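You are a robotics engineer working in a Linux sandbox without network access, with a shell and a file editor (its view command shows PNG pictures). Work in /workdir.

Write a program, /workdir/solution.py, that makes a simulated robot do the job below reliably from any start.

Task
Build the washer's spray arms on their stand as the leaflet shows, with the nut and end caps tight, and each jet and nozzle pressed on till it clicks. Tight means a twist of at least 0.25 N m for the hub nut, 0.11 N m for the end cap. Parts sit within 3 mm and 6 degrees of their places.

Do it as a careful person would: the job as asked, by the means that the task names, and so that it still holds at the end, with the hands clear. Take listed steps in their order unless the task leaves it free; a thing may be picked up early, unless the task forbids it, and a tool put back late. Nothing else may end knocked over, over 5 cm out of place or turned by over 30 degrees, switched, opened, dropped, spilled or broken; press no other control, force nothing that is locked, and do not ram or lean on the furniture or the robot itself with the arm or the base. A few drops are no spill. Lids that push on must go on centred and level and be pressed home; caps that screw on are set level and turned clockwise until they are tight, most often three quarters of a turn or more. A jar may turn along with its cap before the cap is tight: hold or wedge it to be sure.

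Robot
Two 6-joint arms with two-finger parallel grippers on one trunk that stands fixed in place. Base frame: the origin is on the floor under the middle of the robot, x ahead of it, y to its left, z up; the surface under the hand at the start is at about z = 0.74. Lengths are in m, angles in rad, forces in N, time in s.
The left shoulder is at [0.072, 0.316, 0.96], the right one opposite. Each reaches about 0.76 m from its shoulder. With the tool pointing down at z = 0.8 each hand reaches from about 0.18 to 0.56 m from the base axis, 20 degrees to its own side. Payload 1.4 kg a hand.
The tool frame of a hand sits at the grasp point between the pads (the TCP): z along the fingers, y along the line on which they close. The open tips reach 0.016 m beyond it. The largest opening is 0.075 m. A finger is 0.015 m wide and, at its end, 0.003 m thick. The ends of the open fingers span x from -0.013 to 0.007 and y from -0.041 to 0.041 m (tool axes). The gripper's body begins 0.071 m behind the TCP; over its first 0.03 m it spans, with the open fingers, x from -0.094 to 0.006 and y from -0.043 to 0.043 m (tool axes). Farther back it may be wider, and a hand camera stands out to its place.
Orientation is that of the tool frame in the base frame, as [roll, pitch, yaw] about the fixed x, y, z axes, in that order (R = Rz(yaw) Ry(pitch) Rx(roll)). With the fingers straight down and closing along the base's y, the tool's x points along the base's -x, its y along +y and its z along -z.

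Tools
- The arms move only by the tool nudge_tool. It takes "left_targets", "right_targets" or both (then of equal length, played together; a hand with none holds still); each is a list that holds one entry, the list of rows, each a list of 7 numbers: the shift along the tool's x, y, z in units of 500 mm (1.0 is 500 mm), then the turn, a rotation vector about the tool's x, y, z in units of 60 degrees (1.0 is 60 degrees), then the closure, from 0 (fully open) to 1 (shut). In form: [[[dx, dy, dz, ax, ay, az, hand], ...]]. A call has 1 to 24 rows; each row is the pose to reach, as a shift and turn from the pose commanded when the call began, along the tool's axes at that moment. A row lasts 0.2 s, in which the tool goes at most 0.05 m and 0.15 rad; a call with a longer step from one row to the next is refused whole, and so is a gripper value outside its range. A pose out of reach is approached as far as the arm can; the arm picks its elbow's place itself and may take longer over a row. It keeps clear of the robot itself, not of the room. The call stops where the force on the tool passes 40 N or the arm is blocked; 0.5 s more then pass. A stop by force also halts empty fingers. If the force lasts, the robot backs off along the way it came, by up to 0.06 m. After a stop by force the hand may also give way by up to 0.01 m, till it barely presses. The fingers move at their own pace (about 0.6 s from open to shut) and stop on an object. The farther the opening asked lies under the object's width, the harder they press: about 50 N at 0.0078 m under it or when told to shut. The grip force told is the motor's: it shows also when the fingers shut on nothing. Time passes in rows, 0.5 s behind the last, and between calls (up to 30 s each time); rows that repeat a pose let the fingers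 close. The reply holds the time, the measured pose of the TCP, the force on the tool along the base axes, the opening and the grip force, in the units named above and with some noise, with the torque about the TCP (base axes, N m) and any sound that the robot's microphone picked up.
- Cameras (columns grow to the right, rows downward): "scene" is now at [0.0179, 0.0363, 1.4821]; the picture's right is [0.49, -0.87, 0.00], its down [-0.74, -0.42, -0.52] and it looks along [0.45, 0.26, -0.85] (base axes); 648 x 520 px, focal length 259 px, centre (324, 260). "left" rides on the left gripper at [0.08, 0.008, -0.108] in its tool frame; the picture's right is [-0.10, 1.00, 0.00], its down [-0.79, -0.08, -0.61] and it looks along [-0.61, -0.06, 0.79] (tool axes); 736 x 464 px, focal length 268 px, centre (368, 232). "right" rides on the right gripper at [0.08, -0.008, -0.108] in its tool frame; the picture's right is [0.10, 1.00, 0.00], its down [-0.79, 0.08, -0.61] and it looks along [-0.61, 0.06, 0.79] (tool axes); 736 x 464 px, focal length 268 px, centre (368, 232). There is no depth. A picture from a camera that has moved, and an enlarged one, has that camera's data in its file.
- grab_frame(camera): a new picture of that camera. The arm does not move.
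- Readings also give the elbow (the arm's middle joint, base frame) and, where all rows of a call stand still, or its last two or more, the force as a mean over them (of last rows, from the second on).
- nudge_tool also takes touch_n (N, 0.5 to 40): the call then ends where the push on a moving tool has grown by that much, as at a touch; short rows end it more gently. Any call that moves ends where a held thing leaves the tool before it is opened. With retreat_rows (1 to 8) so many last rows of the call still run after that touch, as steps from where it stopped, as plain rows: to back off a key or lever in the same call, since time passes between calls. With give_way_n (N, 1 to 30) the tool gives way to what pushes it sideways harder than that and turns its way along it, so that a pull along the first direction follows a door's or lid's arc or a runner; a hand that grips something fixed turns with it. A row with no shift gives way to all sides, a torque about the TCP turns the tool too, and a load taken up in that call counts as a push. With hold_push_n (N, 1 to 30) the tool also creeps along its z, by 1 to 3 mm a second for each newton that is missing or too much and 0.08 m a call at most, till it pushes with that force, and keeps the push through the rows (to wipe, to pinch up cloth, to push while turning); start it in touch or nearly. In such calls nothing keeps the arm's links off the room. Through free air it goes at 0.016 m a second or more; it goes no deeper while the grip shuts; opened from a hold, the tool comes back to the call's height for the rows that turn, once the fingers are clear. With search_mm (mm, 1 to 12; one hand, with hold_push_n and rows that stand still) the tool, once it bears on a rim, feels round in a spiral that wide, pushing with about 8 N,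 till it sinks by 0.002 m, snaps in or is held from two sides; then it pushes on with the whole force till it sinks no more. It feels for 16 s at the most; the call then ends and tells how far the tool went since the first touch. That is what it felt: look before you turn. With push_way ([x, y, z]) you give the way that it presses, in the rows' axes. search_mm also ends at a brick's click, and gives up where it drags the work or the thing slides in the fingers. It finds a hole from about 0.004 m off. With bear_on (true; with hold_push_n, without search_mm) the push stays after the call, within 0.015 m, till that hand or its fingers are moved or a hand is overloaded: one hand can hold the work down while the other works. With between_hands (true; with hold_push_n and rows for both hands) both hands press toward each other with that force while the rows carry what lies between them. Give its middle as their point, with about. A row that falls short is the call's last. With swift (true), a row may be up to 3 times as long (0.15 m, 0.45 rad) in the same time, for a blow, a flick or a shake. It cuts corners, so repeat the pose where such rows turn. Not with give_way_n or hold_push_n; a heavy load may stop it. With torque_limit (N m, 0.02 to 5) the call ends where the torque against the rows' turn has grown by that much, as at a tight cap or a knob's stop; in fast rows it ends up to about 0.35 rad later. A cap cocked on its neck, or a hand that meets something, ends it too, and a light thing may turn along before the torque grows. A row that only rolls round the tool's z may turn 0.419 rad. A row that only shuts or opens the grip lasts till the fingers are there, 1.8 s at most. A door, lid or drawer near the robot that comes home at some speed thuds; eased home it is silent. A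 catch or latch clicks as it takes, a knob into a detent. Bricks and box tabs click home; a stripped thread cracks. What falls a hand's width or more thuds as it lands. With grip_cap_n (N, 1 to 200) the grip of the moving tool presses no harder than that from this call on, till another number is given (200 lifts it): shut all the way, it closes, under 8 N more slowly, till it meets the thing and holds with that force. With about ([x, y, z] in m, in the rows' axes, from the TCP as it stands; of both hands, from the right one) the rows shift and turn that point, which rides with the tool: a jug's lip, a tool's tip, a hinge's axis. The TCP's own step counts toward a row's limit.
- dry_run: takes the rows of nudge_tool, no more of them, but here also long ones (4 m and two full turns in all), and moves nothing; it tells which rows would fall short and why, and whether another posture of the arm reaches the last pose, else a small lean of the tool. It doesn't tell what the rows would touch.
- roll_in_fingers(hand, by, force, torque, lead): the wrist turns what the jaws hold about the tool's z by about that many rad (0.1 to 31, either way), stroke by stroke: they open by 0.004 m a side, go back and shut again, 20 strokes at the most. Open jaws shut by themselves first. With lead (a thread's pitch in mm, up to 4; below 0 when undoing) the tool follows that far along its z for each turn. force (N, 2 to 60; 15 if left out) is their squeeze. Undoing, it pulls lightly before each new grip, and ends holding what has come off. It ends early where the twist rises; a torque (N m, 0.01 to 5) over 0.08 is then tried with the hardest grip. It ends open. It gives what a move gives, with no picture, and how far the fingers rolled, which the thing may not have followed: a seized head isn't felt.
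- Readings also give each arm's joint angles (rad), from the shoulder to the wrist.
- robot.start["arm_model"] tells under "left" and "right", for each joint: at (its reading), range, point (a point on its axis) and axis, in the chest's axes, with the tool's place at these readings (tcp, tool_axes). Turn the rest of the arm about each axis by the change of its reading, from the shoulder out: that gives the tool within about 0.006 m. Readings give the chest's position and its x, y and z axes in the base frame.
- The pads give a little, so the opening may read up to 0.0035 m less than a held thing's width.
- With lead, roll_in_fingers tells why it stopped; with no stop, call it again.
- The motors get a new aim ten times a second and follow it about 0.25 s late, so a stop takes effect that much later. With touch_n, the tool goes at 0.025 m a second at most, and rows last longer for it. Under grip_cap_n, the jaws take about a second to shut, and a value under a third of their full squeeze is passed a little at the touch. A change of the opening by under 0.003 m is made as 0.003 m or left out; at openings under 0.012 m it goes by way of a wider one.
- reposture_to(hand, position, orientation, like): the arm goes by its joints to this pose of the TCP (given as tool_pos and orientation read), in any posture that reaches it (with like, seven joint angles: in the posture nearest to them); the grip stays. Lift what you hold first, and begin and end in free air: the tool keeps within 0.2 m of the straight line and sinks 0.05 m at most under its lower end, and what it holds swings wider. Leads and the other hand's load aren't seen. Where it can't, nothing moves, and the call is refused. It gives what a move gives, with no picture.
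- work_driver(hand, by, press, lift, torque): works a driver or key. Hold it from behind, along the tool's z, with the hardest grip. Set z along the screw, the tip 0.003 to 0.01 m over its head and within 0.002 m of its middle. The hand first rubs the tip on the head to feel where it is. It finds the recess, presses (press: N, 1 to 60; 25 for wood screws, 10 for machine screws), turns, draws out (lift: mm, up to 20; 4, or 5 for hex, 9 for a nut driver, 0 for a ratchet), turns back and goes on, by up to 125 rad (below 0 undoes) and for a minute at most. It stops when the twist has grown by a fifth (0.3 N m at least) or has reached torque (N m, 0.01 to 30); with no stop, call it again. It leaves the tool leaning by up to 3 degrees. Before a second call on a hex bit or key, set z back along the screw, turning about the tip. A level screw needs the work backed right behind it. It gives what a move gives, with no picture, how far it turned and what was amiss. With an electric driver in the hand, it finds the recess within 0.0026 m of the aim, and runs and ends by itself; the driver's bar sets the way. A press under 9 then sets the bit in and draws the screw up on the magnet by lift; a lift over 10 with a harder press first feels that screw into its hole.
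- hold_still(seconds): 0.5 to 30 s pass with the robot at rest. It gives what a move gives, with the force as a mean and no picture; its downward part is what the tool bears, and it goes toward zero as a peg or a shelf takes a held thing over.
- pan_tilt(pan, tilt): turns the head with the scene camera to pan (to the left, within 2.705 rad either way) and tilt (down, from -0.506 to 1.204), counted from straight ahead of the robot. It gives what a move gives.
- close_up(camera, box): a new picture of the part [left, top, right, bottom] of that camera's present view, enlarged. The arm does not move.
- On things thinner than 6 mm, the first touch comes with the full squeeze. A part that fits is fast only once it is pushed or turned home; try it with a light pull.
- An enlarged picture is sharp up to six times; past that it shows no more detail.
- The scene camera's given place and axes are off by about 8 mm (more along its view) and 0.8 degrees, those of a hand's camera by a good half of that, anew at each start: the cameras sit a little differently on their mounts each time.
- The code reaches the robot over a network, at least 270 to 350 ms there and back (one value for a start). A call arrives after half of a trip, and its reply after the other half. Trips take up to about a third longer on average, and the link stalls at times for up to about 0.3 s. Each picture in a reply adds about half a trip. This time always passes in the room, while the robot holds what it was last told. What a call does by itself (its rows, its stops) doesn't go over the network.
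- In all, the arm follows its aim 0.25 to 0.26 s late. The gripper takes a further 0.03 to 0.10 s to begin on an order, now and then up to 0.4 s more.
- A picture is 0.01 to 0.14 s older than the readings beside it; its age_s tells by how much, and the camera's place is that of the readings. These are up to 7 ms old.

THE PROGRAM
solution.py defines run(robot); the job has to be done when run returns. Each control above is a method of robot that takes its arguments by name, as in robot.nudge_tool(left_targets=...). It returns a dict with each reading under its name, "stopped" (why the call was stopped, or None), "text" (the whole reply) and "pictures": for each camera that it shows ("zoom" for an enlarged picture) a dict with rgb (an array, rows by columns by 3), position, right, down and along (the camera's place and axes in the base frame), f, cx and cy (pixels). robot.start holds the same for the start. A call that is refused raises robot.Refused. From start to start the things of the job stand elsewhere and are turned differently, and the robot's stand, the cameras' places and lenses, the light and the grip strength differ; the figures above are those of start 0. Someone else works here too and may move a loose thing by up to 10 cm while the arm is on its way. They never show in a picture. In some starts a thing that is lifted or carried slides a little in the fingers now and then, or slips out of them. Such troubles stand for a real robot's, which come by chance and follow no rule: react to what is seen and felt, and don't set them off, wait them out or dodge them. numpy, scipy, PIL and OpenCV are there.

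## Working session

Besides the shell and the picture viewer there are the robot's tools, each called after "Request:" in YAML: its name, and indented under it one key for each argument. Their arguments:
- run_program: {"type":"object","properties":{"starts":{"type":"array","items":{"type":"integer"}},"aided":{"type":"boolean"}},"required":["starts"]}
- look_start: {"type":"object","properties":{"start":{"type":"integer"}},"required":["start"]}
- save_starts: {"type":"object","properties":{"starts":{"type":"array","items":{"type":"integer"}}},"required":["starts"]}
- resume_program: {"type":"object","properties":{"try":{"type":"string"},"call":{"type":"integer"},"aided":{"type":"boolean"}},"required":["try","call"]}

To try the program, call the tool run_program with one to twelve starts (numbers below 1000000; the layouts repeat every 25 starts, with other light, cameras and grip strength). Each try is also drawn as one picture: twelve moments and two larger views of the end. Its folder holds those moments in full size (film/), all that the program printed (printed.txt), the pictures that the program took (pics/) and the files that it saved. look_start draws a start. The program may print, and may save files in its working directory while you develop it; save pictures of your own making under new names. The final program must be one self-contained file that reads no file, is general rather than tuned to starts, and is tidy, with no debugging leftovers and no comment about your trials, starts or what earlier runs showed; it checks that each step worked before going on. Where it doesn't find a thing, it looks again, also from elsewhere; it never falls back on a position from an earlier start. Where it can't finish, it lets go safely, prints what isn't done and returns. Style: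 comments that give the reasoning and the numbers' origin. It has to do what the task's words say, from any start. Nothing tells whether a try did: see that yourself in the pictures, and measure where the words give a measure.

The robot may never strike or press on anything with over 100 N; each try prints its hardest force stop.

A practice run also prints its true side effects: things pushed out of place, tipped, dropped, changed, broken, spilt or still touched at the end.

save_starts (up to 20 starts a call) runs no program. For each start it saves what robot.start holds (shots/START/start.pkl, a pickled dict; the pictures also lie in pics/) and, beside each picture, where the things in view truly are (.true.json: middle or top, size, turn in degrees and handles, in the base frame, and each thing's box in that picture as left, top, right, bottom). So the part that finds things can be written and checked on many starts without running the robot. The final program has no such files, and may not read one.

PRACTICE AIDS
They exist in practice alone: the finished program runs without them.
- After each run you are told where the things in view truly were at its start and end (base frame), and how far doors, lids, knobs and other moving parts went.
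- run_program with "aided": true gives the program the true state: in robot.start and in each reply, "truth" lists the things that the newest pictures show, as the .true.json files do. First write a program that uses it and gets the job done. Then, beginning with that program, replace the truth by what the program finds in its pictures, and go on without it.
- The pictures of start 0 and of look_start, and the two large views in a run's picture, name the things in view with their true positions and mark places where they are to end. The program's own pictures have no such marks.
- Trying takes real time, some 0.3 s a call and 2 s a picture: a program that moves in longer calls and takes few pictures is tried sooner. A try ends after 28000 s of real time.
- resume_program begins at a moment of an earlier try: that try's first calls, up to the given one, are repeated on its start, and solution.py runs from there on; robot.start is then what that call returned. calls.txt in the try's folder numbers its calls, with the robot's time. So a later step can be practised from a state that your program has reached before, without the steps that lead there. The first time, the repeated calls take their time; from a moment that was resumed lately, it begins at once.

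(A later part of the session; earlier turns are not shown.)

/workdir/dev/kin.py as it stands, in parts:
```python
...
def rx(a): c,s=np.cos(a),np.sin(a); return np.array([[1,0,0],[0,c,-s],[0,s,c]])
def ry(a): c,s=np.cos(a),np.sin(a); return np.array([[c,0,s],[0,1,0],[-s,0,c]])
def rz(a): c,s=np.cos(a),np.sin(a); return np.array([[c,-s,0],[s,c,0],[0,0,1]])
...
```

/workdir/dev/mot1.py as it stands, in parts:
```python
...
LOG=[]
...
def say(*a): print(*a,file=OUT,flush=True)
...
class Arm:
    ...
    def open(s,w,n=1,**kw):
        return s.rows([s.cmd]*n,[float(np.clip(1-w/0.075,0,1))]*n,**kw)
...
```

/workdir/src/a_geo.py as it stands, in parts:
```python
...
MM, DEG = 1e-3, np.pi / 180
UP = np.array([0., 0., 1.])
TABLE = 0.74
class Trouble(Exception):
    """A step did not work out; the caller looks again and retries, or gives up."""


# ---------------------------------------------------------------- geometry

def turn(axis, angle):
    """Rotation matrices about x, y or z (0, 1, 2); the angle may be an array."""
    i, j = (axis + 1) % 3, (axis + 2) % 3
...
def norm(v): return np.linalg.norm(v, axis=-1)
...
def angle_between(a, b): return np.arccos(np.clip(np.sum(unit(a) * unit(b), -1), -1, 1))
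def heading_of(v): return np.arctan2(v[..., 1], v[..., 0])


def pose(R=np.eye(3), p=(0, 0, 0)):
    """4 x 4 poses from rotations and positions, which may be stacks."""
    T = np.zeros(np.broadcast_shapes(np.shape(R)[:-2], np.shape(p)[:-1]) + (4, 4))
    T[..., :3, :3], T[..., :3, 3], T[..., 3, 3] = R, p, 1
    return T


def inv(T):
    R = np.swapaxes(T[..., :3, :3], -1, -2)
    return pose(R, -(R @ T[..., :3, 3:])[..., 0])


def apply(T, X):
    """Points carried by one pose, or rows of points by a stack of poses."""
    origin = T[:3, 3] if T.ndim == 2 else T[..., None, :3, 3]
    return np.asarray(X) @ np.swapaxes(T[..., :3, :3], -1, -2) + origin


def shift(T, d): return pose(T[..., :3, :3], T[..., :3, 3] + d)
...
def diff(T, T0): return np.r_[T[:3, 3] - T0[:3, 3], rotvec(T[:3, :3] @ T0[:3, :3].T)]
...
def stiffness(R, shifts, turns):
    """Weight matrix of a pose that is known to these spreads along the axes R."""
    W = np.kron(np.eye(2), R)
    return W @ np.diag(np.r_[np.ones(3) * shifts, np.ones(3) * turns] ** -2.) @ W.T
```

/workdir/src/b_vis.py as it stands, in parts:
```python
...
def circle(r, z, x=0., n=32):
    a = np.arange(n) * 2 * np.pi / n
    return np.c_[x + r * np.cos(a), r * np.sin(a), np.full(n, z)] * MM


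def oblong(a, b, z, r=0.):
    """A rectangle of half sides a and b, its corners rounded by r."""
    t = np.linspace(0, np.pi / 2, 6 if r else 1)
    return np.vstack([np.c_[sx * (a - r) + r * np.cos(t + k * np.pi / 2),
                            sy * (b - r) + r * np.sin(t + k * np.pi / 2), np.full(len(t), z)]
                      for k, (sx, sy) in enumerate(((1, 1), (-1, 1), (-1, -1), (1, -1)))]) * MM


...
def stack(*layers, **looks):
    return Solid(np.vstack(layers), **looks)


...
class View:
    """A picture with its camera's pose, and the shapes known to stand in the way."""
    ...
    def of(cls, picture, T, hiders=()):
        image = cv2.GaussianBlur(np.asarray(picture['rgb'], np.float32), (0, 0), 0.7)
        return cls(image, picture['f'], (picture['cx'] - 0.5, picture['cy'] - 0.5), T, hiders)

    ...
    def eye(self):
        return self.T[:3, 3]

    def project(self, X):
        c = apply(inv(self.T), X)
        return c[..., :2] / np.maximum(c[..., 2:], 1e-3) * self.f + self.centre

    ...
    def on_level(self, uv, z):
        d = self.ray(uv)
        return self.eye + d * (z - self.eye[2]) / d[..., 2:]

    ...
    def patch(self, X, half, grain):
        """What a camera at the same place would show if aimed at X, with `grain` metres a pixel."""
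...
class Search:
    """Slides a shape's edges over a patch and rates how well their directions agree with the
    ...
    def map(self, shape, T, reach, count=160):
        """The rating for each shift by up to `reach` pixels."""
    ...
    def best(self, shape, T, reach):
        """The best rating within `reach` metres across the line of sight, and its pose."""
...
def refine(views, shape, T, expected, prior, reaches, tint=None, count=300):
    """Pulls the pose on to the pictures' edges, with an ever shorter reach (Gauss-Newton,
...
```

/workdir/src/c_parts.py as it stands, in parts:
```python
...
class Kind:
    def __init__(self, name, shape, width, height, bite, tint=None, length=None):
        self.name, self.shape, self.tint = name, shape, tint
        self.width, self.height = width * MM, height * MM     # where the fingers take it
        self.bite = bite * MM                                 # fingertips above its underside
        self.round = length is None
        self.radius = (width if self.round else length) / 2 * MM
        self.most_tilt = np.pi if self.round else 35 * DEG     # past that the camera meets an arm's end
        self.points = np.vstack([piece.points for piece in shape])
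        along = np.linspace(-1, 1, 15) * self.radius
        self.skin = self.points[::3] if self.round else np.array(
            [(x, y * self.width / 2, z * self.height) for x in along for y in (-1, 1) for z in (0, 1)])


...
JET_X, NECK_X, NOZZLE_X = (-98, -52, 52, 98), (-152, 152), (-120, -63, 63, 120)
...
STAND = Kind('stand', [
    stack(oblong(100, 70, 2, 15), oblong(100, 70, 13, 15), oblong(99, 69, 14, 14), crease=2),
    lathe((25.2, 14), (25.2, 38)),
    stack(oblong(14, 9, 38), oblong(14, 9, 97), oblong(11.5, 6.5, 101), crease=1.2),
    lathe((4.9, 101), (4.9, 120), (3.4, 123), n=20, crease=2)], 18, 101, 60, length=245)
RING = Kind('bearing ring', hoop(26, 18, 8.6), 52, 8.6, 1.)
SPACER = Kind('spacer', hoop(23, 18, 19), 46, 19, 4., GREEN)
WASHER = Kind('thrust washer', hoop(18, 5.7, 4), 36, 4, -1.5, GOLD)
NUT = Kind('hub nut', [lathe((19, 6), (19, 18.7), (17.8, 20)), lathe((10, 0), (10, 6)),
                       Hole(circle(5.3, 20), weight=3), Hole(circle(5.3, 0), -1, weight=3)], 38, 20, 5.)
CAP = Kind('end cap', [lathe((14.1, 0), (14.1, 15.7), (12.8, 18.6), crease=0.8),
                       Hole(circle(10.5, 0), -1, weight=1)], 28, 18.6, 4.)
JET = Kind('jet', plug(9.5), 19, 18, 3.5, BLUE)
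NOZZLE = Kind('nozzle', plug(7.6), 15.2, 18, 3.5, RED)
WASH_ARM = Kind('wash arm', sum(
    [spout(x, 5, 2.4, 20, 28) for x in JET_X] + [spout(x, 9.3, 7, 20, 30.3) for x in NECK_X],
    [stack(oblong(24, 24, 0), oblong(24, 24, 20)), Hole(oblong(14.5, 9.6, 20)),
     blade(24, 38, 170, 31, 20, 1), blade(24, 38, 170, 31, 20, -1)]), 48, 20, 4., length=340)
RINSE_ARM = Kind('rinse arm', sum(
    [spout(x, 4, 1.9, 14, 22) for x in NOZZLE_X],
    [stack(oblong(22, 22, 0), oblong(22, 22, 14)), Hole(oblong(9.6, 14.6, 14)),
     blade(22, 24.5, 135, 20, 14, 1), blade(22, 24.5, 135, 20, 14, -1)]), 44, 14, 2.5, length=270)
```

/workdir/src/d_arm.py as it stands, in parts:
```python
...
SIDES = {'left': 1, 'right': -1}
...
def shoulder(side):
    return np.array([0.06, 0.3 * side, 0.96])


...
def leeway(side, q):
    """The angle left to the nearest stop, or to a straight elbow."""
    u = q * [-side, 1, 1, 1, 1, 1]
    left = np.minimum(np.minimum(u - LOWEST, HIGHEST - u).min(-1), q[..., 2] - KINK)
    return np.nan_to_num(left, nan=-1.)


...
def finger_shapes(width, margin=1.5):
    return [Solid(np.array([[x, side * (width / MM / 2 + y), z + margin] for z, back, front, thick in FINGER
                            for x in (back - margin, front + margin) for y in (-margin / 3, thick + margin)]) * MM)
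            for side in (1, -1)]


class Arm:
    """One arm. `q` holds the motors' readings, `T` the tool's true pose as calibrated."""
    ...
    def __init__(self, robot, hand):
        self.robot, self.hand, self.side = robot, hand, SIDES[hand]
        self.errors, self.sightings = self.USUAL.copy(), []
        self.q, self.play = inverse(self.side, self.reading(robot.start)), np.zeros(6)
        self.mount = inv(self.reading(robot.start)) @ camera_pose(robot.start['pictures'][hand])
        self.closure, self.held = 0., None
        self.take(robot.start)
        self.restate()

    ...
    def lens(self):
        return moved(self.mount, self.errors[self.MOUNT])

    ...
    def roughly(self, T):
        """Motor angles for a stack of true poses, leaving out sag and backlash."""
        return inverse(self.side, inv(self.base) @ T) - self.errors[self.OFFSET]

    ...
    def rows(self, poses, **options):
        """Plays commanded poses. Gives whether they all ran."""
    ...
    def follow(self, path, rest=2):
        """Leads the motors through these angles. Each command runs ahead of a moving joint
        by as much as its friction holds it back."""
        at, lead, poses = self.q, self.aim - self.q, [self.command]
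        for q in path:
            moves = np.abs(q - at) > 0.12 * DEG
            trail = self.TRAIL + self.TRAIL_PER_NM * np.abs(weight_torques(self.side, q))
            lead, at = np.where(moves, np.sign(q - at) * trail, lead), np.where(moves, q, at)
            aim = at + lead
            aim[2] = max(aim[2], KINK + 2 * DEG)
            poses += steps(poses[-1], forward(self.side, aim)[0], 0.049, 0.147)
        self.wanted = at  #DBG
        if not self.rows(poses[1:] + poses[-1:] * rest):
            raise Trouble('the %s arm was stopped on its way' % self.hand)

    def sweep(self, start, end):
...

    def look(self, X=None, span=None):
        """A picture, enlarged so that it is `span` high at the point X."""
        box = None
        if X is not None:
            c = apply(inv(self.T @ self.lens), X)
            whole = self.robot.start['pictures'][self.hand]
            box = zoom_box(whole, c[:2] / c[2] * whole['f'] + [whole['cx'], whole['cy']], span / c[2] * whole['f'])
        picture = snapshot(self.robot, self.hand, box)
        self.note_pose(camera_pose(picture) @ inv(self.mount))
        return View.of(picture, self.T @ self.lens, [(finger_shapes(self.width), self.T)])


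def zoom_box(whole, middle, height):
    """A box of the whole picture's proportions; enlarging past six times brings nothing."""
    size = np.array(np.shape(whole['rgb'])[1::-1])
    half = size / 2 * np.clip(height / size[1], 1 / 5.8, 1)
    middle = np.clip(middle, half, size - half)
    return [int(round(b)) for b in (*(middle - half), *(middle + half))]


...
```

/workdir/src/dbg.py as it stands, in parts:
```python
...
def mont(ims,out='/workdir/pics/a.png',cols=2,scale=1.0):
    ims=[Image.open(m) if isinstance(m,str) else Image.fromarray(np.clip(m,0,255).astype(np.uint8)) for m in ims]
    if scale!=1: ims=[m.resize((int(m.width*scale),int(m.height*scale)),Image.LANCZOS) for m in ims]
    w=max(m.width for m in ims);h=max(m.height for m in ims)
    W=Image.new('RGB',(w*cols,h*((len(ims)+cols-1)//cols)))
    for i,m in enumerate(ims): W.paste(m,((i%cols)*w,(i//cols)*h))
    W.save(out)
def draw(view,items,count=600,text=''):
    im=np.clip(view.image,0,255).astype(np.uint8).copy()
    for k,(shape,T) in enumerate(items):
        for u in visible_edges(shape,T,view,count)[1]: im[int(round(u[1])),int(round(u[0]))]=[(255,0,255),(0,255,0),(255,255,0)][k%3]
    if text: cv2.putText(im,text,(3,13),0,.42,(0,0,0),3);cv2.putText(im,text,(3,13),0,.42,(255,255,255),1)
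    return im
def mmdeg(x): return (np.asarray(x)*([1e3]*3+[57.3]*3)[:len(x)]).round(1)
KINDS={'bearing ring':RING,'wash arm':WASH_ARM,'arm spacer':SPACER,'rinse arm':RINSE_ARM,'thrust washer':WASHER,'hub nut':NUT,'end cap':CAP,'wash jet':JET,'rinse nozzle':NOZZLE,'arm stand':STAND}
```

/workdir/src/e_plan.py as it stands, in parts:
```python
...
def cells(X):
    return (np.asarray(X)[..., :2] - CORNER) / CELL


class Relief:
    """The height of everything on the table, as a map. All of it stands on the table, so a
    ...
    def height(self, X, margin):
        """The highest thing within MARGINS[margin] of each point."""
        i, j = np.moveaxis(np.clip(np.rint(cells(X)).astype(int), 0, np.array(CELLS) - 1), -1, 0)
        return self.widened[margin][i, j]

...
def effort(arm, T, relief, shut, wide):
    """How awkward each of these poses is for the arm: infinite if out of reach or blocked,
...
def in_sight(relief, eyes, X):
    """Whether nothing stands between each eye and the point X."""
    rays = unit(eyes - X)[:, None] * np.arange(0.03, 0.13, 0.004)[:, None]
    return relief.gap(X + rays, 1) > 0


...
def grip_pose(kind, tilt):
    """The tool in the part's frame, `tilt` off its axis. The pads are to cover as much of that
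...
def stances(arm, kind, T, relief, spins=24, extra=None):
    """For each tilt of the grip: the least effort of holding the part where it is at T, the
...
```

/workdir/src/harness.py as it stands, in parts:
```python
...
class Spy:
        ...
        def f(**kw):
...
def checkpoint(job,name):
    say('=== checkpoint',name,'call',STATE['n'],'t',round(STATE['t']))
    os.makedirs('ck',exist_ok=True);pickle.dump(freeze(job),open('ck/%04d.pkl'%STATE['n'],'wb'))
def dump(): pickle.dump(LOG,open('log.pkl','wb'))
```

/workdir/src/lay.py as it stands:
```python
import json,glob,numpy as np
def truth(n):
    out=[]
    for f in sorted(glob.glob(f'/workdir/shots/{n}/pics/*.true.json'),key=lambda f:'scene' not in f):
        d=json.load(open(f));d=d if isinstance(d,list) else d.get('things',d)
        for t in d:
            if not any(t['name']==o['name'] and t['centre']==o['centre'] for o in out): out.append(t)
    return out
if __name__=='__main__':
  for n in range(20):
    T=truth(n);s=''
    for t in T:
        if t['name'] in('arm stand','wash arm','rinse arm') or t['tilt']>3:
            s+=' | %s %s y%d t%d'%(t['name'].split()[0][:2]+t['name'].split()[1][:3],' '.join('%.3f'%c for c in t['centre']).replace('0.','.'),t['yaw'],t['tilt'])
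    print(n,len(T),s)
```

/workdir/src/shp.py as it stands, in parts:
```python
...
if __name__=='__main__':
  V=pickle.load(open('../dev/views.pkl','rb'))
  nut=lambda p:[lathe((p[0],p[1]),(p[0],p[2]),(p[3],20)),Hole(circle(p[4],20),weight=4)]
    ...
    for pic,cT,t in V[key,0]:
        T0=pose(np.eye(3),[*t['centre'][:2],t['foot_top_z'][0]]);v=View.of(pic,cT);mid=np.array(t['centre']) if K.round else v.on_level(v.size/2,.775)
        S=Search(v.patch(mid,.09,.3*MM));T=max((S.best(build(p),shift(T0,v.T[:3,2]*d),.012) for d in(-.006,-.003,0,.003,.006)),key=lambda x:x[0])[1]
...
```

```bash
cd /workdir/src && cat > g_find.py <<'E'
from f_cal import *
# ---------------------------------------------------------------- parts seen from close by

class Part:
    """A part at the pose T; `grip` is its pose in the tool while held, `seat` where it was mounted."""

    def __init__(self, kind, T):
        self.kind, self.T, self.grip, self.seat = kind, T, None, None

    @property
    def middle(self):
        return middle(self.kind, self.T)


def middle(kind, T):
    return apply(T, [0, 0, kind.height / 2])


def resting(kind, R, X, ground):
    """The pose with the axes R that has its middle over X and its lowest point on the ground."""
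    T = pose(R, X - R[:, 2] * kind.height / 2)
    return shift(T, (ground - apply(T, kind.points)[:, 2].min()) * UP)


def attitudes(kind, R):
    """The ways that a part may have come to rest: on an end, on its side, or leaning on an edge."""
    if not kind.round:
        return [rz(yaw * DEG) @ R @ rx(roll * DEG) for yaw in (-6, -3, 0, 3, 6) for roll in (-20, 0, 20)]
    leans = ((0, 1), (22, 8), (55, 10), (90, 16), (125, 10), (158, 8), (180, 1))
    return [rz(2 * np.pi * k / n) @ ry(lean * DEG) for lean, n in leans[:4 if kind.reversible else None] for k in range(n)]


def locate(view, kind, X, ground, reach, turns):
    """The rating and the pose of a part that rests within `reach` of X, turned in one of these ways."""
    grain = np.clip(kind.radius / 28, 0.35 * MM, MM)
    search = Search(view.patch(X, kind.radius + kind.height / 2 + reach, grain), kind.tint)
    tries = sorted((search.best(kind.shape, resting(kind, R, X, ground), reach) for R in turns), key=lambda t: -t[0])
    # The readings leave the height of the ground uncertain by 3 mm.
    prior = stiffness(np.eye(3), [0.02, 0.02, 0.003], 0.15 if len(turns) > 1 else 0.03)
    found = []
    for _, T in tries[:4]:
        centre = middle(kind, T)
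        level = middle(kind, resting(kind, T[:3, :3], centre, ground))[2]
        T = shift(T, view.on_level(view.project(centre), level) - centre)
        T = refine([view], kind.shape, T, T, prior, grain * np.array([5, 3, 2, 1.2]), kind.tint, kind.edge_count)[0]
        found.append((search.map(kind.shape, T, 0, kind.edge_count)[0, 0], T))
    say('      locate', kind.name, [(round(float(t[0]), 2), round(float(f[0]), 2), round(angle_between(f[1][:3, 2], UP) / DEG)) for t, f in zip(tries, found)])  #DBG
    return max(found, key=lambda f: f[0])
E
python - <<'E'
import re
s=open('/workdir/src/c_parts.py').read()
s=s.replace("""        self.points = np.vstack""","""        self.reversible = name in ('bearing ring', 'spacer', 'thrust washer')
        self.edge_count = 240 if self.round else 800
        self.points = np.vstack""")
open('/workdir/src/c_parts.py','w').write(s)
E
cat > t3.py <<'E'
from dbg import *
import g_find,builtins
builtins.say=print;builtins.mmdeg=mmdeg
from g_find import *
V=pickle.load(open('../dev/views.pkl','rb'));ims=[]
for key,vs in V.items():
    K=KINDS[key[0]]
    if not K.round: continue
    for i,(pic,cT,t) in enumerate(vs):
        v=View.of(pic,cT);t0=time.time();X=np.array(t['centre'])
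        r,T=locate(v,K,X+[.005,-.004,0],t['foot_top_z'][0],.015,attitudes(K,None))
        print(key,round(r,2),mmdeg(middle(K,T)-X),round(time.time()-t0,2))
        if i%2==0: ims.append(draw(v.patch(X,.03,.2*MM),[(K.shape,T)],500))
mont(ims,cols=6)
E
python t3.py
```

```text
      locate bearing ring [(0.9, 0.97, 0), (0.72, 0.68, 91), (0.7, 0.71, 90), (0.63, 0.63, 20)]
('bearing ring', 0) 0.97 [ 3.4  1.2 -0.8] 0.1
      locate bearing ring [(0.93, 0.92, 0), (0.74, 0.64, 20), (0.5, 0.36, 21), (0.45, 0.32, 21)]
('bearing ring', 0) 0.92 [ 2.7  1.5 -1.6] 0.09
      locate bearing ring [(0.92, 0.97, 0), (0.52, 0.35, 96), (0.51, 0.35, 85), (0.49, 0.57, 18)]
('bearing ring', 0) 0.97 [ 3.9  0.7 -1.2] 0.09
      locate end cap [(0.82, 0.87, 1), (0.62, 0.63, 13), (0.59, 0.69, 9), (0.58, 0.61, 24)]
('end cap', 0) 0.87 [1.8 1.3 3.2] 0.13
      locate end cap [(0.87, 0.9, 1), (0.66, 0.67, 87), (0.59, 0.7, 21), (0.58, 0.65, 59)]
('end cap', 0) 0.9 [2.3 0.2 1.5] 0.13
      locate end cap [(0.84, 0.86, 0), (0.79, 0.59, 158), (0.77, 0.61, 22), (0.49, 0.63, 178)]
('end cap', 0) 0.86 [ 1.   2.4 -0.5] 0.12
      locate jet [(0.99, 0.99, 180), (0.83, 0.83, 147), (0.82, 0.96, 163), (0.78, 0.77, 0)]
('wash jet', 180) 0.99 [ 3.1  1.9 -1. ] 0.14
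      locate jet [(0.98, 0.99, 180), (0.76, 0.75, 0), (0.66, 0.59, 165), (0.65, 0.69, 19)]
('wash jet', 180) 0.99 [ 3.3  1.5 -0.7] 0.15
      locate jet [(0.96, 0.97, 179), (0.65, 0.7, 6), (0.64, 0.68, 90), (0.63, 0.64, 90)]
('wash jet', 180) 0.97 [ 3.7  2.9 -1.6] 0.15
      locate jet [(0.98, 0.98, 0), (0.72, 0.74, 19), (0.7, 0.74, 13), (0.68, 0.87, 11)]
('wash jet', 0) 0.98 [ 2.   0.5 -0.1] 0.14
      locate jet [(0.96, 0.96, 1), (0.69, 0.73, 16), (0.66, 0.67, 19), (0.6, 0.58, 22)]
('wash jet', 0) 0.96 [ 2.2  0.5 -0.2] 0.14
      locate jet [(0.87, 0.88, 0), (0.58, 0.59, 22), (0.57, 0.49, 29), (0.54, 0.35, 126)]
('wash jet', 0) 0.88 [ 3.6  1.9 -2.5] 0.14
      locate spacer [(0.83, 0.97, 0), (0.46, 0.28, 23), (0.44, 0.46, 21), (0.41, 0.38, 23)]
('arm spacer', 0) 0.97 [-7.7 -1.3 -3.6] 0.09
      locate spacer [(0.67, 0.89, 1), (0.51, 0.29, 21), (0.49, 0.28, 19), (0.48, 0.48, 59)]
('arm spacer', 0) 0.89 [-7.4 -3.7 -1.1] 0.09
      locate spacer [(0.86, 0.97, 1), (0.64, 0.57, 22), (0.57, 0.47, 22), (0.53, 0.52, 53)]
('arm spacer', 0) 0.97 [-4.4 -1.3 -3.4] 0.09
      locate thrust washer [(0.98, 0.89, 22), (0.96, 0.86, 23), (0.95, 0.85, 19), (0.93, 0.97, 1)]
('thrust washer', 0) 0.97 [-5.8 -0.7 -0.2] 0.09
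      locate thrust washer [(0.88, 0.93, 1), (0.86, 0.46, 56), (0.86, 0.65, 30), (0.85, 0.65, 31)]
('thrust washer', 0) 0.93 [-5.7 -0.2 -1.1] 0.1
      locate thrust washer [(0.89, 0.9, 0), (0.58, 0.46, 24), (0.54, 0.45, 20), (0.41, 0.42, 20)]
('thrust washer', 0) 0.9 [-7.7 -1.1  2.1] 0.09
      locate hub nut [(0.8, 0.67, 17), (0.79, 0.77, 0), (0.73, 0.67, 19), (0.72, 0.76, 6)]
('hub nut', 0) 0.77 [-7.1  0.4  0.9] 0.13
      locate hub nut [(0.73, 0.8, 0), (0.59, 0.66, 9), (0.55, 0.65, 9), (0.54, 0.72, 10)]
('hub nut', 0) 0.8 [-7.1  0.3  1.3] 0.18
      locate hub nut [(0.56, 0.73, 0), (0.45, 0.48, 14), (0.44, 0.53, 10), (0.42, 0.29, 55)]
('hub nut', 0) 0.73 [-8.7  1.2  1.8] 0.14
      locate nozzle [(0.83, 0.84, 0), (0.6, 0.66, 15), (0.58, 0.62, 178), (0.54, 0.51, 157)]
('rinse nozzle', 0) 0.84 [-5.2  0.9 -1. ] 0.14
      locate nozzle [(0.83, 0.84, 1), (0.66, 0.69, 93), (0.59, 0.58, 90), (0.58, 0.63, 176)]
('rinse nozzle', 0) 0.84 [-6.4  0.7 -0.3] 0.14
      locate nozzle [(0.71, 0.83, 1), (0.53, 0.6, 28), (0.5, 0.41, 91), (0.49, 0.43, 92)]
('rinse nozzle', 0) 0.83 [-9.  -0.5  2.5] 0.14
      locate nozzle [(0.96, 0.97, 179), (0.69, 0.68, 1), (0.69, 0.69, 21), (0.65, 0.61, 92)]
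('rinse nozzle', 180) 0.97 [-2.6 -1.3 -3.8] 0.14
      locate nozzle [(0.87, 0.86, 179), (0.67, 0.67, 158), (0.65, 0.81, 19), (0.59, 0.6, 160)]
('rinse nozzle', 180) 0.86 [-4.5 -3.6  1.3] 0.13
      locate nozzle [(0.91, 0.92, 180), (0.64, 0.67, 6), (0.61, 0.55, 23), (0.59, 0.58, 124)]
('rinse nozzle', 180) 0.92 [-3.4 -2.3 -2.6] 0.14
```

```bash
cd /workdir/src && python - <<'E'
s=open('d_arm.py').read()
s=s.replace("""        self.closure, self.held = 0., None
""","""        self.whole = robot.start['pictures'][hand]
        self.closure, self.held, self.parked = 0., None, False
""")
s=s.replace("""            whole = self.robot.start['pictures'][self.hand]
            box = zoom_box(whole, c[:2] / c[2] * whole['f'] + [whole['cx'], whole['cy']], span / c[2] * whole['f'])
""","""            f, centre = self.whole['f'], (self.whole['cx'], self.whole['cy'])
            box = zoom_box(self.whole, c[:2] / c[2] * f + centre, span / c[2] * f)
""")
s=s.replace("""    def look(self, X=None, span=None):""","""    def look(self, X=None, span=None, hiders=()):""")
s=s.replace("""[(finger_shapes(self.width), self.T)])""","""[(finger_shapes(self.width), self.T), *hiders])""")
s=s.replace("""        self.wanted = at  #DBG
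        if not self.rows(poses[1:] + poses[-1:] * rest):
            raise Trouble('the %s arm was stopped on its way' % self.hand)
""","""        before = self.q  #DBG
        if not self.rows(poses[1:] + poses[-1:] * rest):
            raise Trouble('the %s arm was stopped on its way' % self.hand)
        TRAILS.append((self.side, before, at, lead, self.q, len(poses), path[-3:], self.held and self.held.kind.name))  #DBG
""")
open('d_arm.py','w').write(s)
s=open('harness.py').read()
s=s.replace("LOG=[];","LOG=[];TRAILS=[];VIEWS=[];")
s=s.replace("def dump(): pickle.dump(LOG,open('log.pkl','wb'))","""def dump(): pickle.dump(LOG,open('log.pkl','wb'));pickle.dump(TRAILS,open('trails.pkl','wb'))
class Pk(pickle.Pickler):
    def persistent_id(s,o):
        if isinstance(o,Spy): return 'robot'
        if type(o).__name__=='Kind': return 'kind:'+o.name
        if type(o).__name__ in('Job','Arm','Part','Seat'): pass
def flat(o,memo):
    n=type(o).__name__
    if isinstance(o,Spy): return('@robot',)
    if n=='Kind': return('@kind',o.name)
    if n in CLASSES:
        if id(o) in memo: return('@ref',memo[id(o)])
        memo[id(o)]=k=len(memo);return('@obj',n,k,{a:flat(v,memo) for a,v in o.__dict__.items()})
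    if type(o) in(list,tuple): return type(o)(flat(v,memo) for v in o)
    if type(o) is dict: return{a:flat(v,memo) for a,v in o.items()}
    return o
def unflat(o,robot,memo):
    if type(o) is tuple and o and isinstance(o[0],str) and o[0][:1]=='@':
        if o[0]=='@robot': return robot
        if o[0]=='@kind': return [k for k in globals().values() if type(k).__name__=='Kind' and k.name==o[1]][0]
        if o[0]=='@ref': return memo[o[1]]
        x=memo[o[2]]=object.__new__(globals()[o[1]]);x.__dict__.update({a:unflat(v,robot,memo) for a,v in o[3].items()});return x
    if type(o) in(list,tuple): return type(o)(unflat(v,robot,memo) for v in o)
    if type(o) is dict: return{a:unflat(v,robot,memo) for a,v in o.items()}
    return o
CLASSES=('Job','Arm','Part','Seat','Bench','Head')
def thaw(path,robot):
    import gzip
    n,x=pickle.load(gzip.open(path));STATE['n']=n;return unflat(x,robot,{})
def keep(view,name,**what):
    os.makedirs('views',exist_ok=True);STATE['pics']+=1
    pickle.dump(dict(image=cv2.imencode('.png',np.clip(view.image+.5,0,255).astype(np.uint8))[1],f=view.f,centre=view.centre,T=view.T,**flat(what,{})),open('views/%04d_%s.pkl'%(STATE['n'],name.replace(' ','_')),'wb'))
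""").replace("pickle.dump(freeze(job),open('ck/%04d.pkl'%STATE['n'],'wb'))","import gzip;f=gzip.open('ck/%04d.pkl'%STATE['n'],'wb',1);pickle.dump((STATE['n'],flat(job,{})),f);f.close()")
i=s.index('class Pk');j=s.index('def flat');s=s[:i]+s[j:]
open('harness.py','w').write(s)
E
cat > h_bench.py <<'E'
from g_find import *
# ---------------------------------------------------------------- the bench as a whole

class Seat:
    """Where a part belongs: at (x, z) on the stand or on an arm, going on over a tip at `entry`."""

    def __init__(self, kind, on, x, z, entry, yaw=0):
        self.kind, self.on, self.part = kind, on, None
        self.T, self.depth = pose(rz(yaw * DEG), np.array([x, 0, z]) * MM), (entry - z) * MM


def leaflet():
    """The seats in the leaflet's order."""
    column = [Seat(RING, None, 0, 38, 101), Seat(WASH_ARM, None, 0, 47, 101), Seat(SPACER, None, 0, 67, 101),
              Seat(RINSE_ARM, None, 0, 86, 101, 90), Seat(WASHER, None, 0, 101, 123), Seat(NUT, None, 0, 105, 123)]
    return (column + [Seat(CAP, column[1], x, 20, 30.3) for x in NECK_X]
            + [Seat(JET, column[1], x, 20, 28) for x in JET_X] + [Seat(NOZZLE, column[3], x, 14, 22) for x in NOZZLE_X])


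class Bench:
    """What is known of the table: its fixed relief, the stand, the parts and their seats."""

    def __init__(self, fixed, stand, parts):
        self.fixed, self.stand, self.parts = fixed, Part(STAND, stand), parts
        self.seats, self.reserved = leaflet(), []

    def loose(self, kind=None):
        return [p for p in self.parts if p.seat is None and p.grip is None and kind in (None, p.kind)]

    def place_of(self, seat, stand=None):
        """A seat's pose in the base frame."""
        stand = self.stand.T if stand is None else stand
        return (stand if seat.on is None else self.place_of(seat.on, stand)) @ seat.T

    def assembly(self, *but):
        mounted = [(seat.kind.shape, self.place_of(seat)) for seat in self.seats if seat.part and seat.part not in but]
        return mounted + ([] if self.stand in but else [(STAND.shape, self.stand.T)])

    def relief(self, *but, more=()):
        things = [(p.kind.shape, p.T) for p in self.loose() if p not in but]
        return Relief(self.fixed, self.assembly(*but) + things + list(more))

    def ground(self, X):
        i, j = np.clip(np.rint(cells(X)).astype(int), 0, np.array(CELLS) - 1).T
        return self.fixed[i, j]

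    def lay(self, part, T):
        """Notes a part's pose, which the arm's errors may have put below the ground."""
        X = apply(T, part.kind.points)
        lowest = X[X[:, 2].argmin()]
        part.T = shift(T, max(0, min(self.ground(lowest), self.ground(middle(part.kind, T))) - lowest[2]) * UP)


# ---------------------------------------------------------------- planning a part's way

MOVE = 3.       # each pick and put costs as much as this much awkwardness


def free_spots(bench, part, count=6):
    """Places on the bare table that are easy to reach and leave the hand room, well apart."""
    relief = bench.relief(part, more=bench.reserved)
    x, y = (a.ravel() for a in np.meshgrid(np.arange(0.2, 0.62, 0.02), np.arange(-0.8, 0.9, 0.02)))
    X = np.c_[x, y, np.full(len(x), TABLE)]
    around = lambda r: relief.height(X[:, None] + circle(r / MM, 0, n=12), 3).max(1) - TABLE
    reach = np.array([norm((X - shoulder(side))[:, :2]) for side in SIDES.values()])
    cost = ((reach.min(0) - 0.36) / 0.1) ** 2 + 20 * around(0.05) + 8 * around(0.1) + 2 * norm(X - part.middle)
    cost[np.maximum(around(0), around(min(part.kind.radius, 0.03))) > MM] = np.inf
    spots = []
    while len(spots) < count and np.isfinite(cost.min()):
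        spots.append(X[cost.argmin()])
        cost[norm(X - spots[-1]) < 0.09] = np.inf
    return spots


def lay_downs(bench, part):
    """Poses in which the part could be laid down on its way."""
    kind, turns = part.kind, [np.eye(3)]
    if not kind.round:
        turns = [rz(a) for a in np.arange(6) * np.pi / 6]
    elif part.T[2, 2] < 0.7:
        turns += [rx(np.pi)] + [rz(a) @ ry(np.pi / 2) for a in np.arange(8) * np.pi / 4]
    poses = [resting(kind, R, X, TABLE) for X in free_spots(bench, part, 6 if kind.round else 20) for R in turns]
    if kind.round:
        return poses
    relief = bench.relief(part, more=bench.reserved)
    return [T for T in poses if relief.height(apply(T, kind.skin), 2).max() < TABLE + MM][:12]


def mounting_stances(arm, bench, seat, relief):
    """As `stances`, for a part on its seat. The hand camera has to see the seat past the part,
    and a part that is screwed on has to be held along its axis."""
    T = bench.place_of(seat)
    tip = T[:3, 3] + seat.depth * UP

    def extra(arm, P):
        high = shift(P, (seat.depth + GAP) * UP)
        eyes = apply(high, [arm.lens[:3, 3]])[:, 0]
        return np.where(leeway(arm.side, arm.roughly(high)) > 0.08, 4. * ~in_sight(relief, eyes, tip), np.inf)

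    cost, P, roomy = stances(arm, seat.kind, T, relief, extra=extra)
    cost += ((TILTS - 5 * DEG) / (20 * DEG)) ** 2
    allowed = np.abs(TILTS) < 0.01 if seat.kind in (NUT, CAP) else (TILTS > -16 * DEG) & (TILTS < 41 * DEG)
    return np.where(allowed, cost, np.inf), P, roomy


GAP = 0.03      # a part hovers this far over its seat's tip, so that the camera sees both


def next_move(arms, bench, part, seat):
    """The first leg of the cheapest way of the part to its seat, or, without one, to any free
    spot. Gives the arm, its stance for the pick and the put, and the pose to lay the part down
    in (None for the seat itself)."""
    kind, relief = part.kind, bench.relief(part)
    picks = [stances(arm, kind, part.T, relief) for arm in arms]
    if not any(np.isfinite(pick[0]).any() for pick in picks):
        raise OutOfReach('no hand can take the %s where it lies' % kind.name)

    def best(picks, puts, slants):
        """A part may be let go slanting by a few steps of tilt; it falls on its face then."""
        options = []
        for arm, pick, put in zip(arms, picks, puts):
            for slant in slants:
                total = pick[0] + np.roll(put[0], -slant) + 0.3 * slant ** 2 + MOVE
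                i = total.argmin()
                j = (i + slant) % len(TILTS)
                options.append((total[i], arm, (pick[1][i], pick[2][i]), (put[1][j], put[2][j])))
        return min(options, key=lambda option: option[0])

    mounts = seat and [mounting_stances(arm, bench, seat, relief) for arm in arms]
    options = [best(picks, mounts, (0,)) + (None,)] if seat else []
    if not options or options[0][0] > 2 * MOVE + 3:
        poses = lay_downs(bench, part)
        stops = [[stances(arm, kind, T, relief) for arm in arms] for T in poses]
        slants = range(-3, 4) if kind.round else range(-2, 3)
        rest = np.array([best(stop, mounts, (0,))[0] if seat else MOVE * (1 - T[2, 2]) for stop, T in zip(stops, poses)])
        if seat and len(poses) and part.T[2, 2] < 0.7:
            table = np.array([[stance[0] for stance in stop] for stop in stops])
            eased = np.min([np.roll(table, -s, 2) + 0.3 * s ** 2 for s in slants], 0)
            legs = (table[:, None] + eased[None]).min((2, 3)) + MOVE
            for _ in range(3):
                rest = np.minimum(rest, (legs + rest).min(1))
        for stop, T, left in zip(stops, poses, rest):
            leg = best(picks, stop, slants)
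            options.append((leg[0] + left,) + leg[1:] + (T,))
    choice = min(options, key=lambda option: option[0], default=(np.inf,))
    if not np.isfinite(choice[0]):
        raise Trouble('found no way for the %s' % kind.name)
    say('   plan', kind.name, round(choice[0], 1), choice[1].hand, 'tilts', [round(angle_between(s[0][:3, 2], -UP) / DEG) for s in choice[2:4]], 'roomy', choice[2][1], choice[3][1], 'to', None if choice[4] is None else (choice[4][:3, 3], choice[4][:3, 2]))  #DBG
    return choice[1:]


def plan_stand(arms, bench):
    """The nut and the caps need a hand that points straight down, which it does only within
    0.44 m of its shoulder. Gives the arm, its grip on the post, and the stand's poses on the
    way to a place where all seats are that near."""
    start, plate = bench.stand.T, oblong(100, 70, 0, 15)
    plate = np.vstack([plate, (plate + np.roll(plate, 1, 0)) / 2])
    x, y, yaw = (a.ravel() for a in np.meshgrid(np.arange(0.24, 0.5, 0.01), np.arange(-0.2, 0.21, 0.02) + start[1, 3],
                                                np.arange(-90, 90, 7.5) * DEG))
    goals = pose(rz(yaw) @ start[:3, :3], np.c_[x, y, np.full(len(x), TABLE)])
    cost = 0.5 * yaw ** 2 + 2 * norm(goals[:, :3, 3] - start[:3, 3])
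    for seat in bench.seats[5:]:
        X = bench.place_of(seat, goals)[:, :3, 3]
        reach = np.min([norm((X - shoulder(side))[:, :2]) for side in SIDES.values()], 0)
        cost += ((reach - 0.3) / (0.14 if seat.kind in (NUT, CAP) else 0.2)) ** 6
        cost += (np.maximum(0, PLATFORM[0] + 0.09 - X[:, 0]) / 0.03) ** 2
    ways = pose(rz(yaw[:, None] * SHARES) @ start[:3, :3],
                start[:3, 3] + (goals[:, None, :3, 3] - start[:3, 3]) * SHARES[:, None])
    bare = Relief(bench.fixed, [])
    cost[bare.height(apply(ways[:, 2:], plate), 2).max((1, 2)) > TABLE + MM] = np.inf
    for part in bench.loose():
        cost += (1. if part.kind.round else 4.) * in_the_way(part, ways)
    relief = bench.relief(*bench.loose(), bench.stand)
    for way in ways[np.argsort(cost)[:min(200, np.isfinite(cost).sum())]]:
        options = []
        for arm, quarter, tilt in itertools.product(arms, range(4), np.arange(0, 50, 5) * DEG):
            grip = pose(rz(quarter * np.pi / 2)) @ grip_pose(STAND, tilt)
            options.append((effort(arm, way @ grip, relief, 0.018, 0.05).max() + tilt, arm, grip))
        total, arm, grip = min(options, key=lambda option: option[0])
        if total < 4:
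            return arm, grip, way
    raise Trouble('found no place for the stand within reach')


SHARES = np.linspace(0, 1, 9)


def in_the_way(part, ways):
    """Whether a part lies in the plate's path, or where the arms will hang over it."""
    X = apply(part.T, part.kind.skin if not part.kind.round else [[0, 0, 0]])
    size = part.kind.width / 2 if part.kind.round else 0
    local = np.abs(apply(inv(ways), X))[..., :2] - size
    within = lambda local, a, b: np.all(local < (a, b), -1).any(-1)
    return within(local, 0.125, 0.095).any(-1) | within(local[..., -1, :, :], 0.2, 0.06) | within(local[..., -1, :, :], 0.05, 0.165)
E
cat >> a_geo.py <<'E'
E
python - <<'E'
s=open('/workdir/src/a_geo.py').read()
s=s.replace('''or gives up."""

''','''or gives up."""


class OutOfReach(Trouble):
    """No hand can close on a part where it lies."""

''',1)
open('/workdir/src/a_geo.py','w').write(s)
s=open('/workdir/src/c_parts.py').read()
s=s.replace("18, 101, 60, length=245)","18, 101, 43, length=245)")
open('/workdir/src/c_parts.py','w').write(s)
E
cat > x_truth.py <<'E'
from h_bench import *
NAMES={'bearing ring':RING,'wash arm':WASH_ARM,'arm spacer':SPACER,'rinse arm':RINSE_ARM,'thrust washer':WASHER,'hub nut':NUT,'end cap':CAP,'wash jet':JET,'rinse nozzle':NOZZLE,'arm stand':STAND}
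def true_pose_of(t,head=0.):
    K=NAMES[t['name']];tilt=t['tilt']*DEG
    R=rz(t['yaw']*DEG)@(ry(tilt) if K.round else rx(tilt))
    if K is STAND: return pose(R,[*t['centre'][:2],TABLE])
    return resting(K,R,np.array(t['centre']),t['foot_top_z'][0])
def bench_from_truth(truth):
    parts=[Part(NAMES[t['name']],true_pose_of(t)) for t in truth if t['name']!='arm stand']
    stand=[true_pose_of(t) for t in truth if t['name']=='arm stand'][0]
    w=[t for t in truth if t['name']=='thrust washer'][0]['centre'];R=np.eye(3)
    if abs(w[0]-.505)>.02: R=rz(np.pi/4)
    B=pose(R,[w[0],w[1],TABLE])@pose(p=[-.505,.36,0])   # gap's middle at y=0
    x,y=np.meshgrid(*[CORNER[i]+CELL*np.arange(CELLS[i]) for i in(0,1)],indexing='ij')
    L=apply(inv(B),np.stack([x,y,0*x],-1).reshape(-1,3)).reshape(x.shape+(3,));u,v=L[...,0],L[...,1]
    F=np.full(CELLS,TABLE,np.float32)
    F[(abs(u-.545)<.18)&(abs(abs(v)-.305)<.11)]=.748
    F[(u>.745)&(u<.9)&(abs(v)<.21)]=1.05
    F[(x<PLATFORM[0])&(abs(y)<PLATFORM[1])]=PLATFORM[2]
    return Bench(F,stand,parts)
E
cat > fake.py <<'E'
import builtins,pickle,time,sys
from dbg import *
builtins.say=print;builtins.mmdeg=mmdeg;builtins.TRAILS=[]
from x_truth import *
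import lay
class Fake:
    def __init__(s,n): s.start=pickle.load(open(f'/workdir/shots/{n}/start.pkl','rb'))
    def reposture_to(s,**k): return s.start
def setup(n):
    r=Fake(n);return [Arm(r,h) for h in SIDES],bench_from_truth(lay.truth(n))
def topview(bench,ways=()):
    h=bench.relief(more=[(STAND.shape[:1],T) for T in ways]).heights
    return np.repeat(np.clip((h[150:580,100:1000]-.735)**.5*800,0,255)[::-1,::-1,None],3,2)
E
cat > t4.py <<'E'
from fake import *
ims=[]
for n in map(int,sys.argv[1:]):
    arms,b=setup(n);t0=time.time()
    try: arm,grip,way=plan_stand(arms,b)
    except Trouble as e: print(n,e);continue
    print(n,arm.hand,round(angle_between(grip[:3,2],-UP)/DEG),way[-1][:2,3],round(heading_of(way[-1][:3,0])/DEG),mmdeg(diff(way[-1],way[0]))[[0,1,5]],[p.kind.name for p in b.loose() if in_the_way(p,way)],round(time.time()-t0,1))
    im=topview(b);b.stand.T=way[-1]
    for s in b.seats: s.part=1
    ims.append((im+topview(b))/2)
mont(ims,cols=4,scale=.5)
E
python t4.py $(seq 0 19)
```

```text
0 left 15 [0.37  0.206] -96 [-194.  -40.  -30.] [] 1.3
1 left 5 [0.36  0.068] 108 [-98.  20.   0.] [] 1.1
2 left 5 [0.36  0.117] 62 [-144.   -20.   -52.5] ['hub nut'] 1.0
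3 left 15 [0.37  0.115] -96 [-136.    60.   -22.5] [] 1.2
4 left 15 [0.35 0.11] 42 [-187.   -0.   15.] [] 1.1
5 left 15 [0.35  0.124] -129 [-190.   -0.   60.] [] 1.1
6 left 0 [0.35  0.434] 125 [-38.  -0. -15.] [] 1.0
7 right 10 [ 0.37  -0.172] -69 [-156.   20.   45.] [] 1.2
8 right 15 [ 0.36 -0.1 ] -98 [-153.   -20.    52.5] [] 1.0
9 left 0 [0.37  0.183] -113 [-110.   20.  -45.] [] 1.1
10 left 0 [0.35  0.166] 48 [-113.   20.   30.] [] 1.2
11 left 10 [0.34  0.047] -126 [-158.   -40.   -52.5] [] 1.0
12 right 10 [ 0.35  -0.164] -50 [-176.   20.    0.] [] 1.2
13 right 0 [ 0.37  -0.205] 125 [-140.  -20.    0.] [] 1.0
14 left 0 [0.35 0.12] 52 [-118.    20.    52.5] [] 1.2
15 left 10 [0.35  0.117] 52 [-176.  -20.   15.] [] 1.0
16 left 20 [0.35  0.121] 52 [-202.    20.     7.5] [] 1.1
17 left 15 [0.36  0.126] -128 [-182.  -20.   30.] [] 1.2
18 left 15 [0.35  0.065] 47 [-193.   -20.    -7.5] [] 1.1
19 left 10 [0.35 0.11] -125 [-161.  -40.   15.] [] 1.1
```

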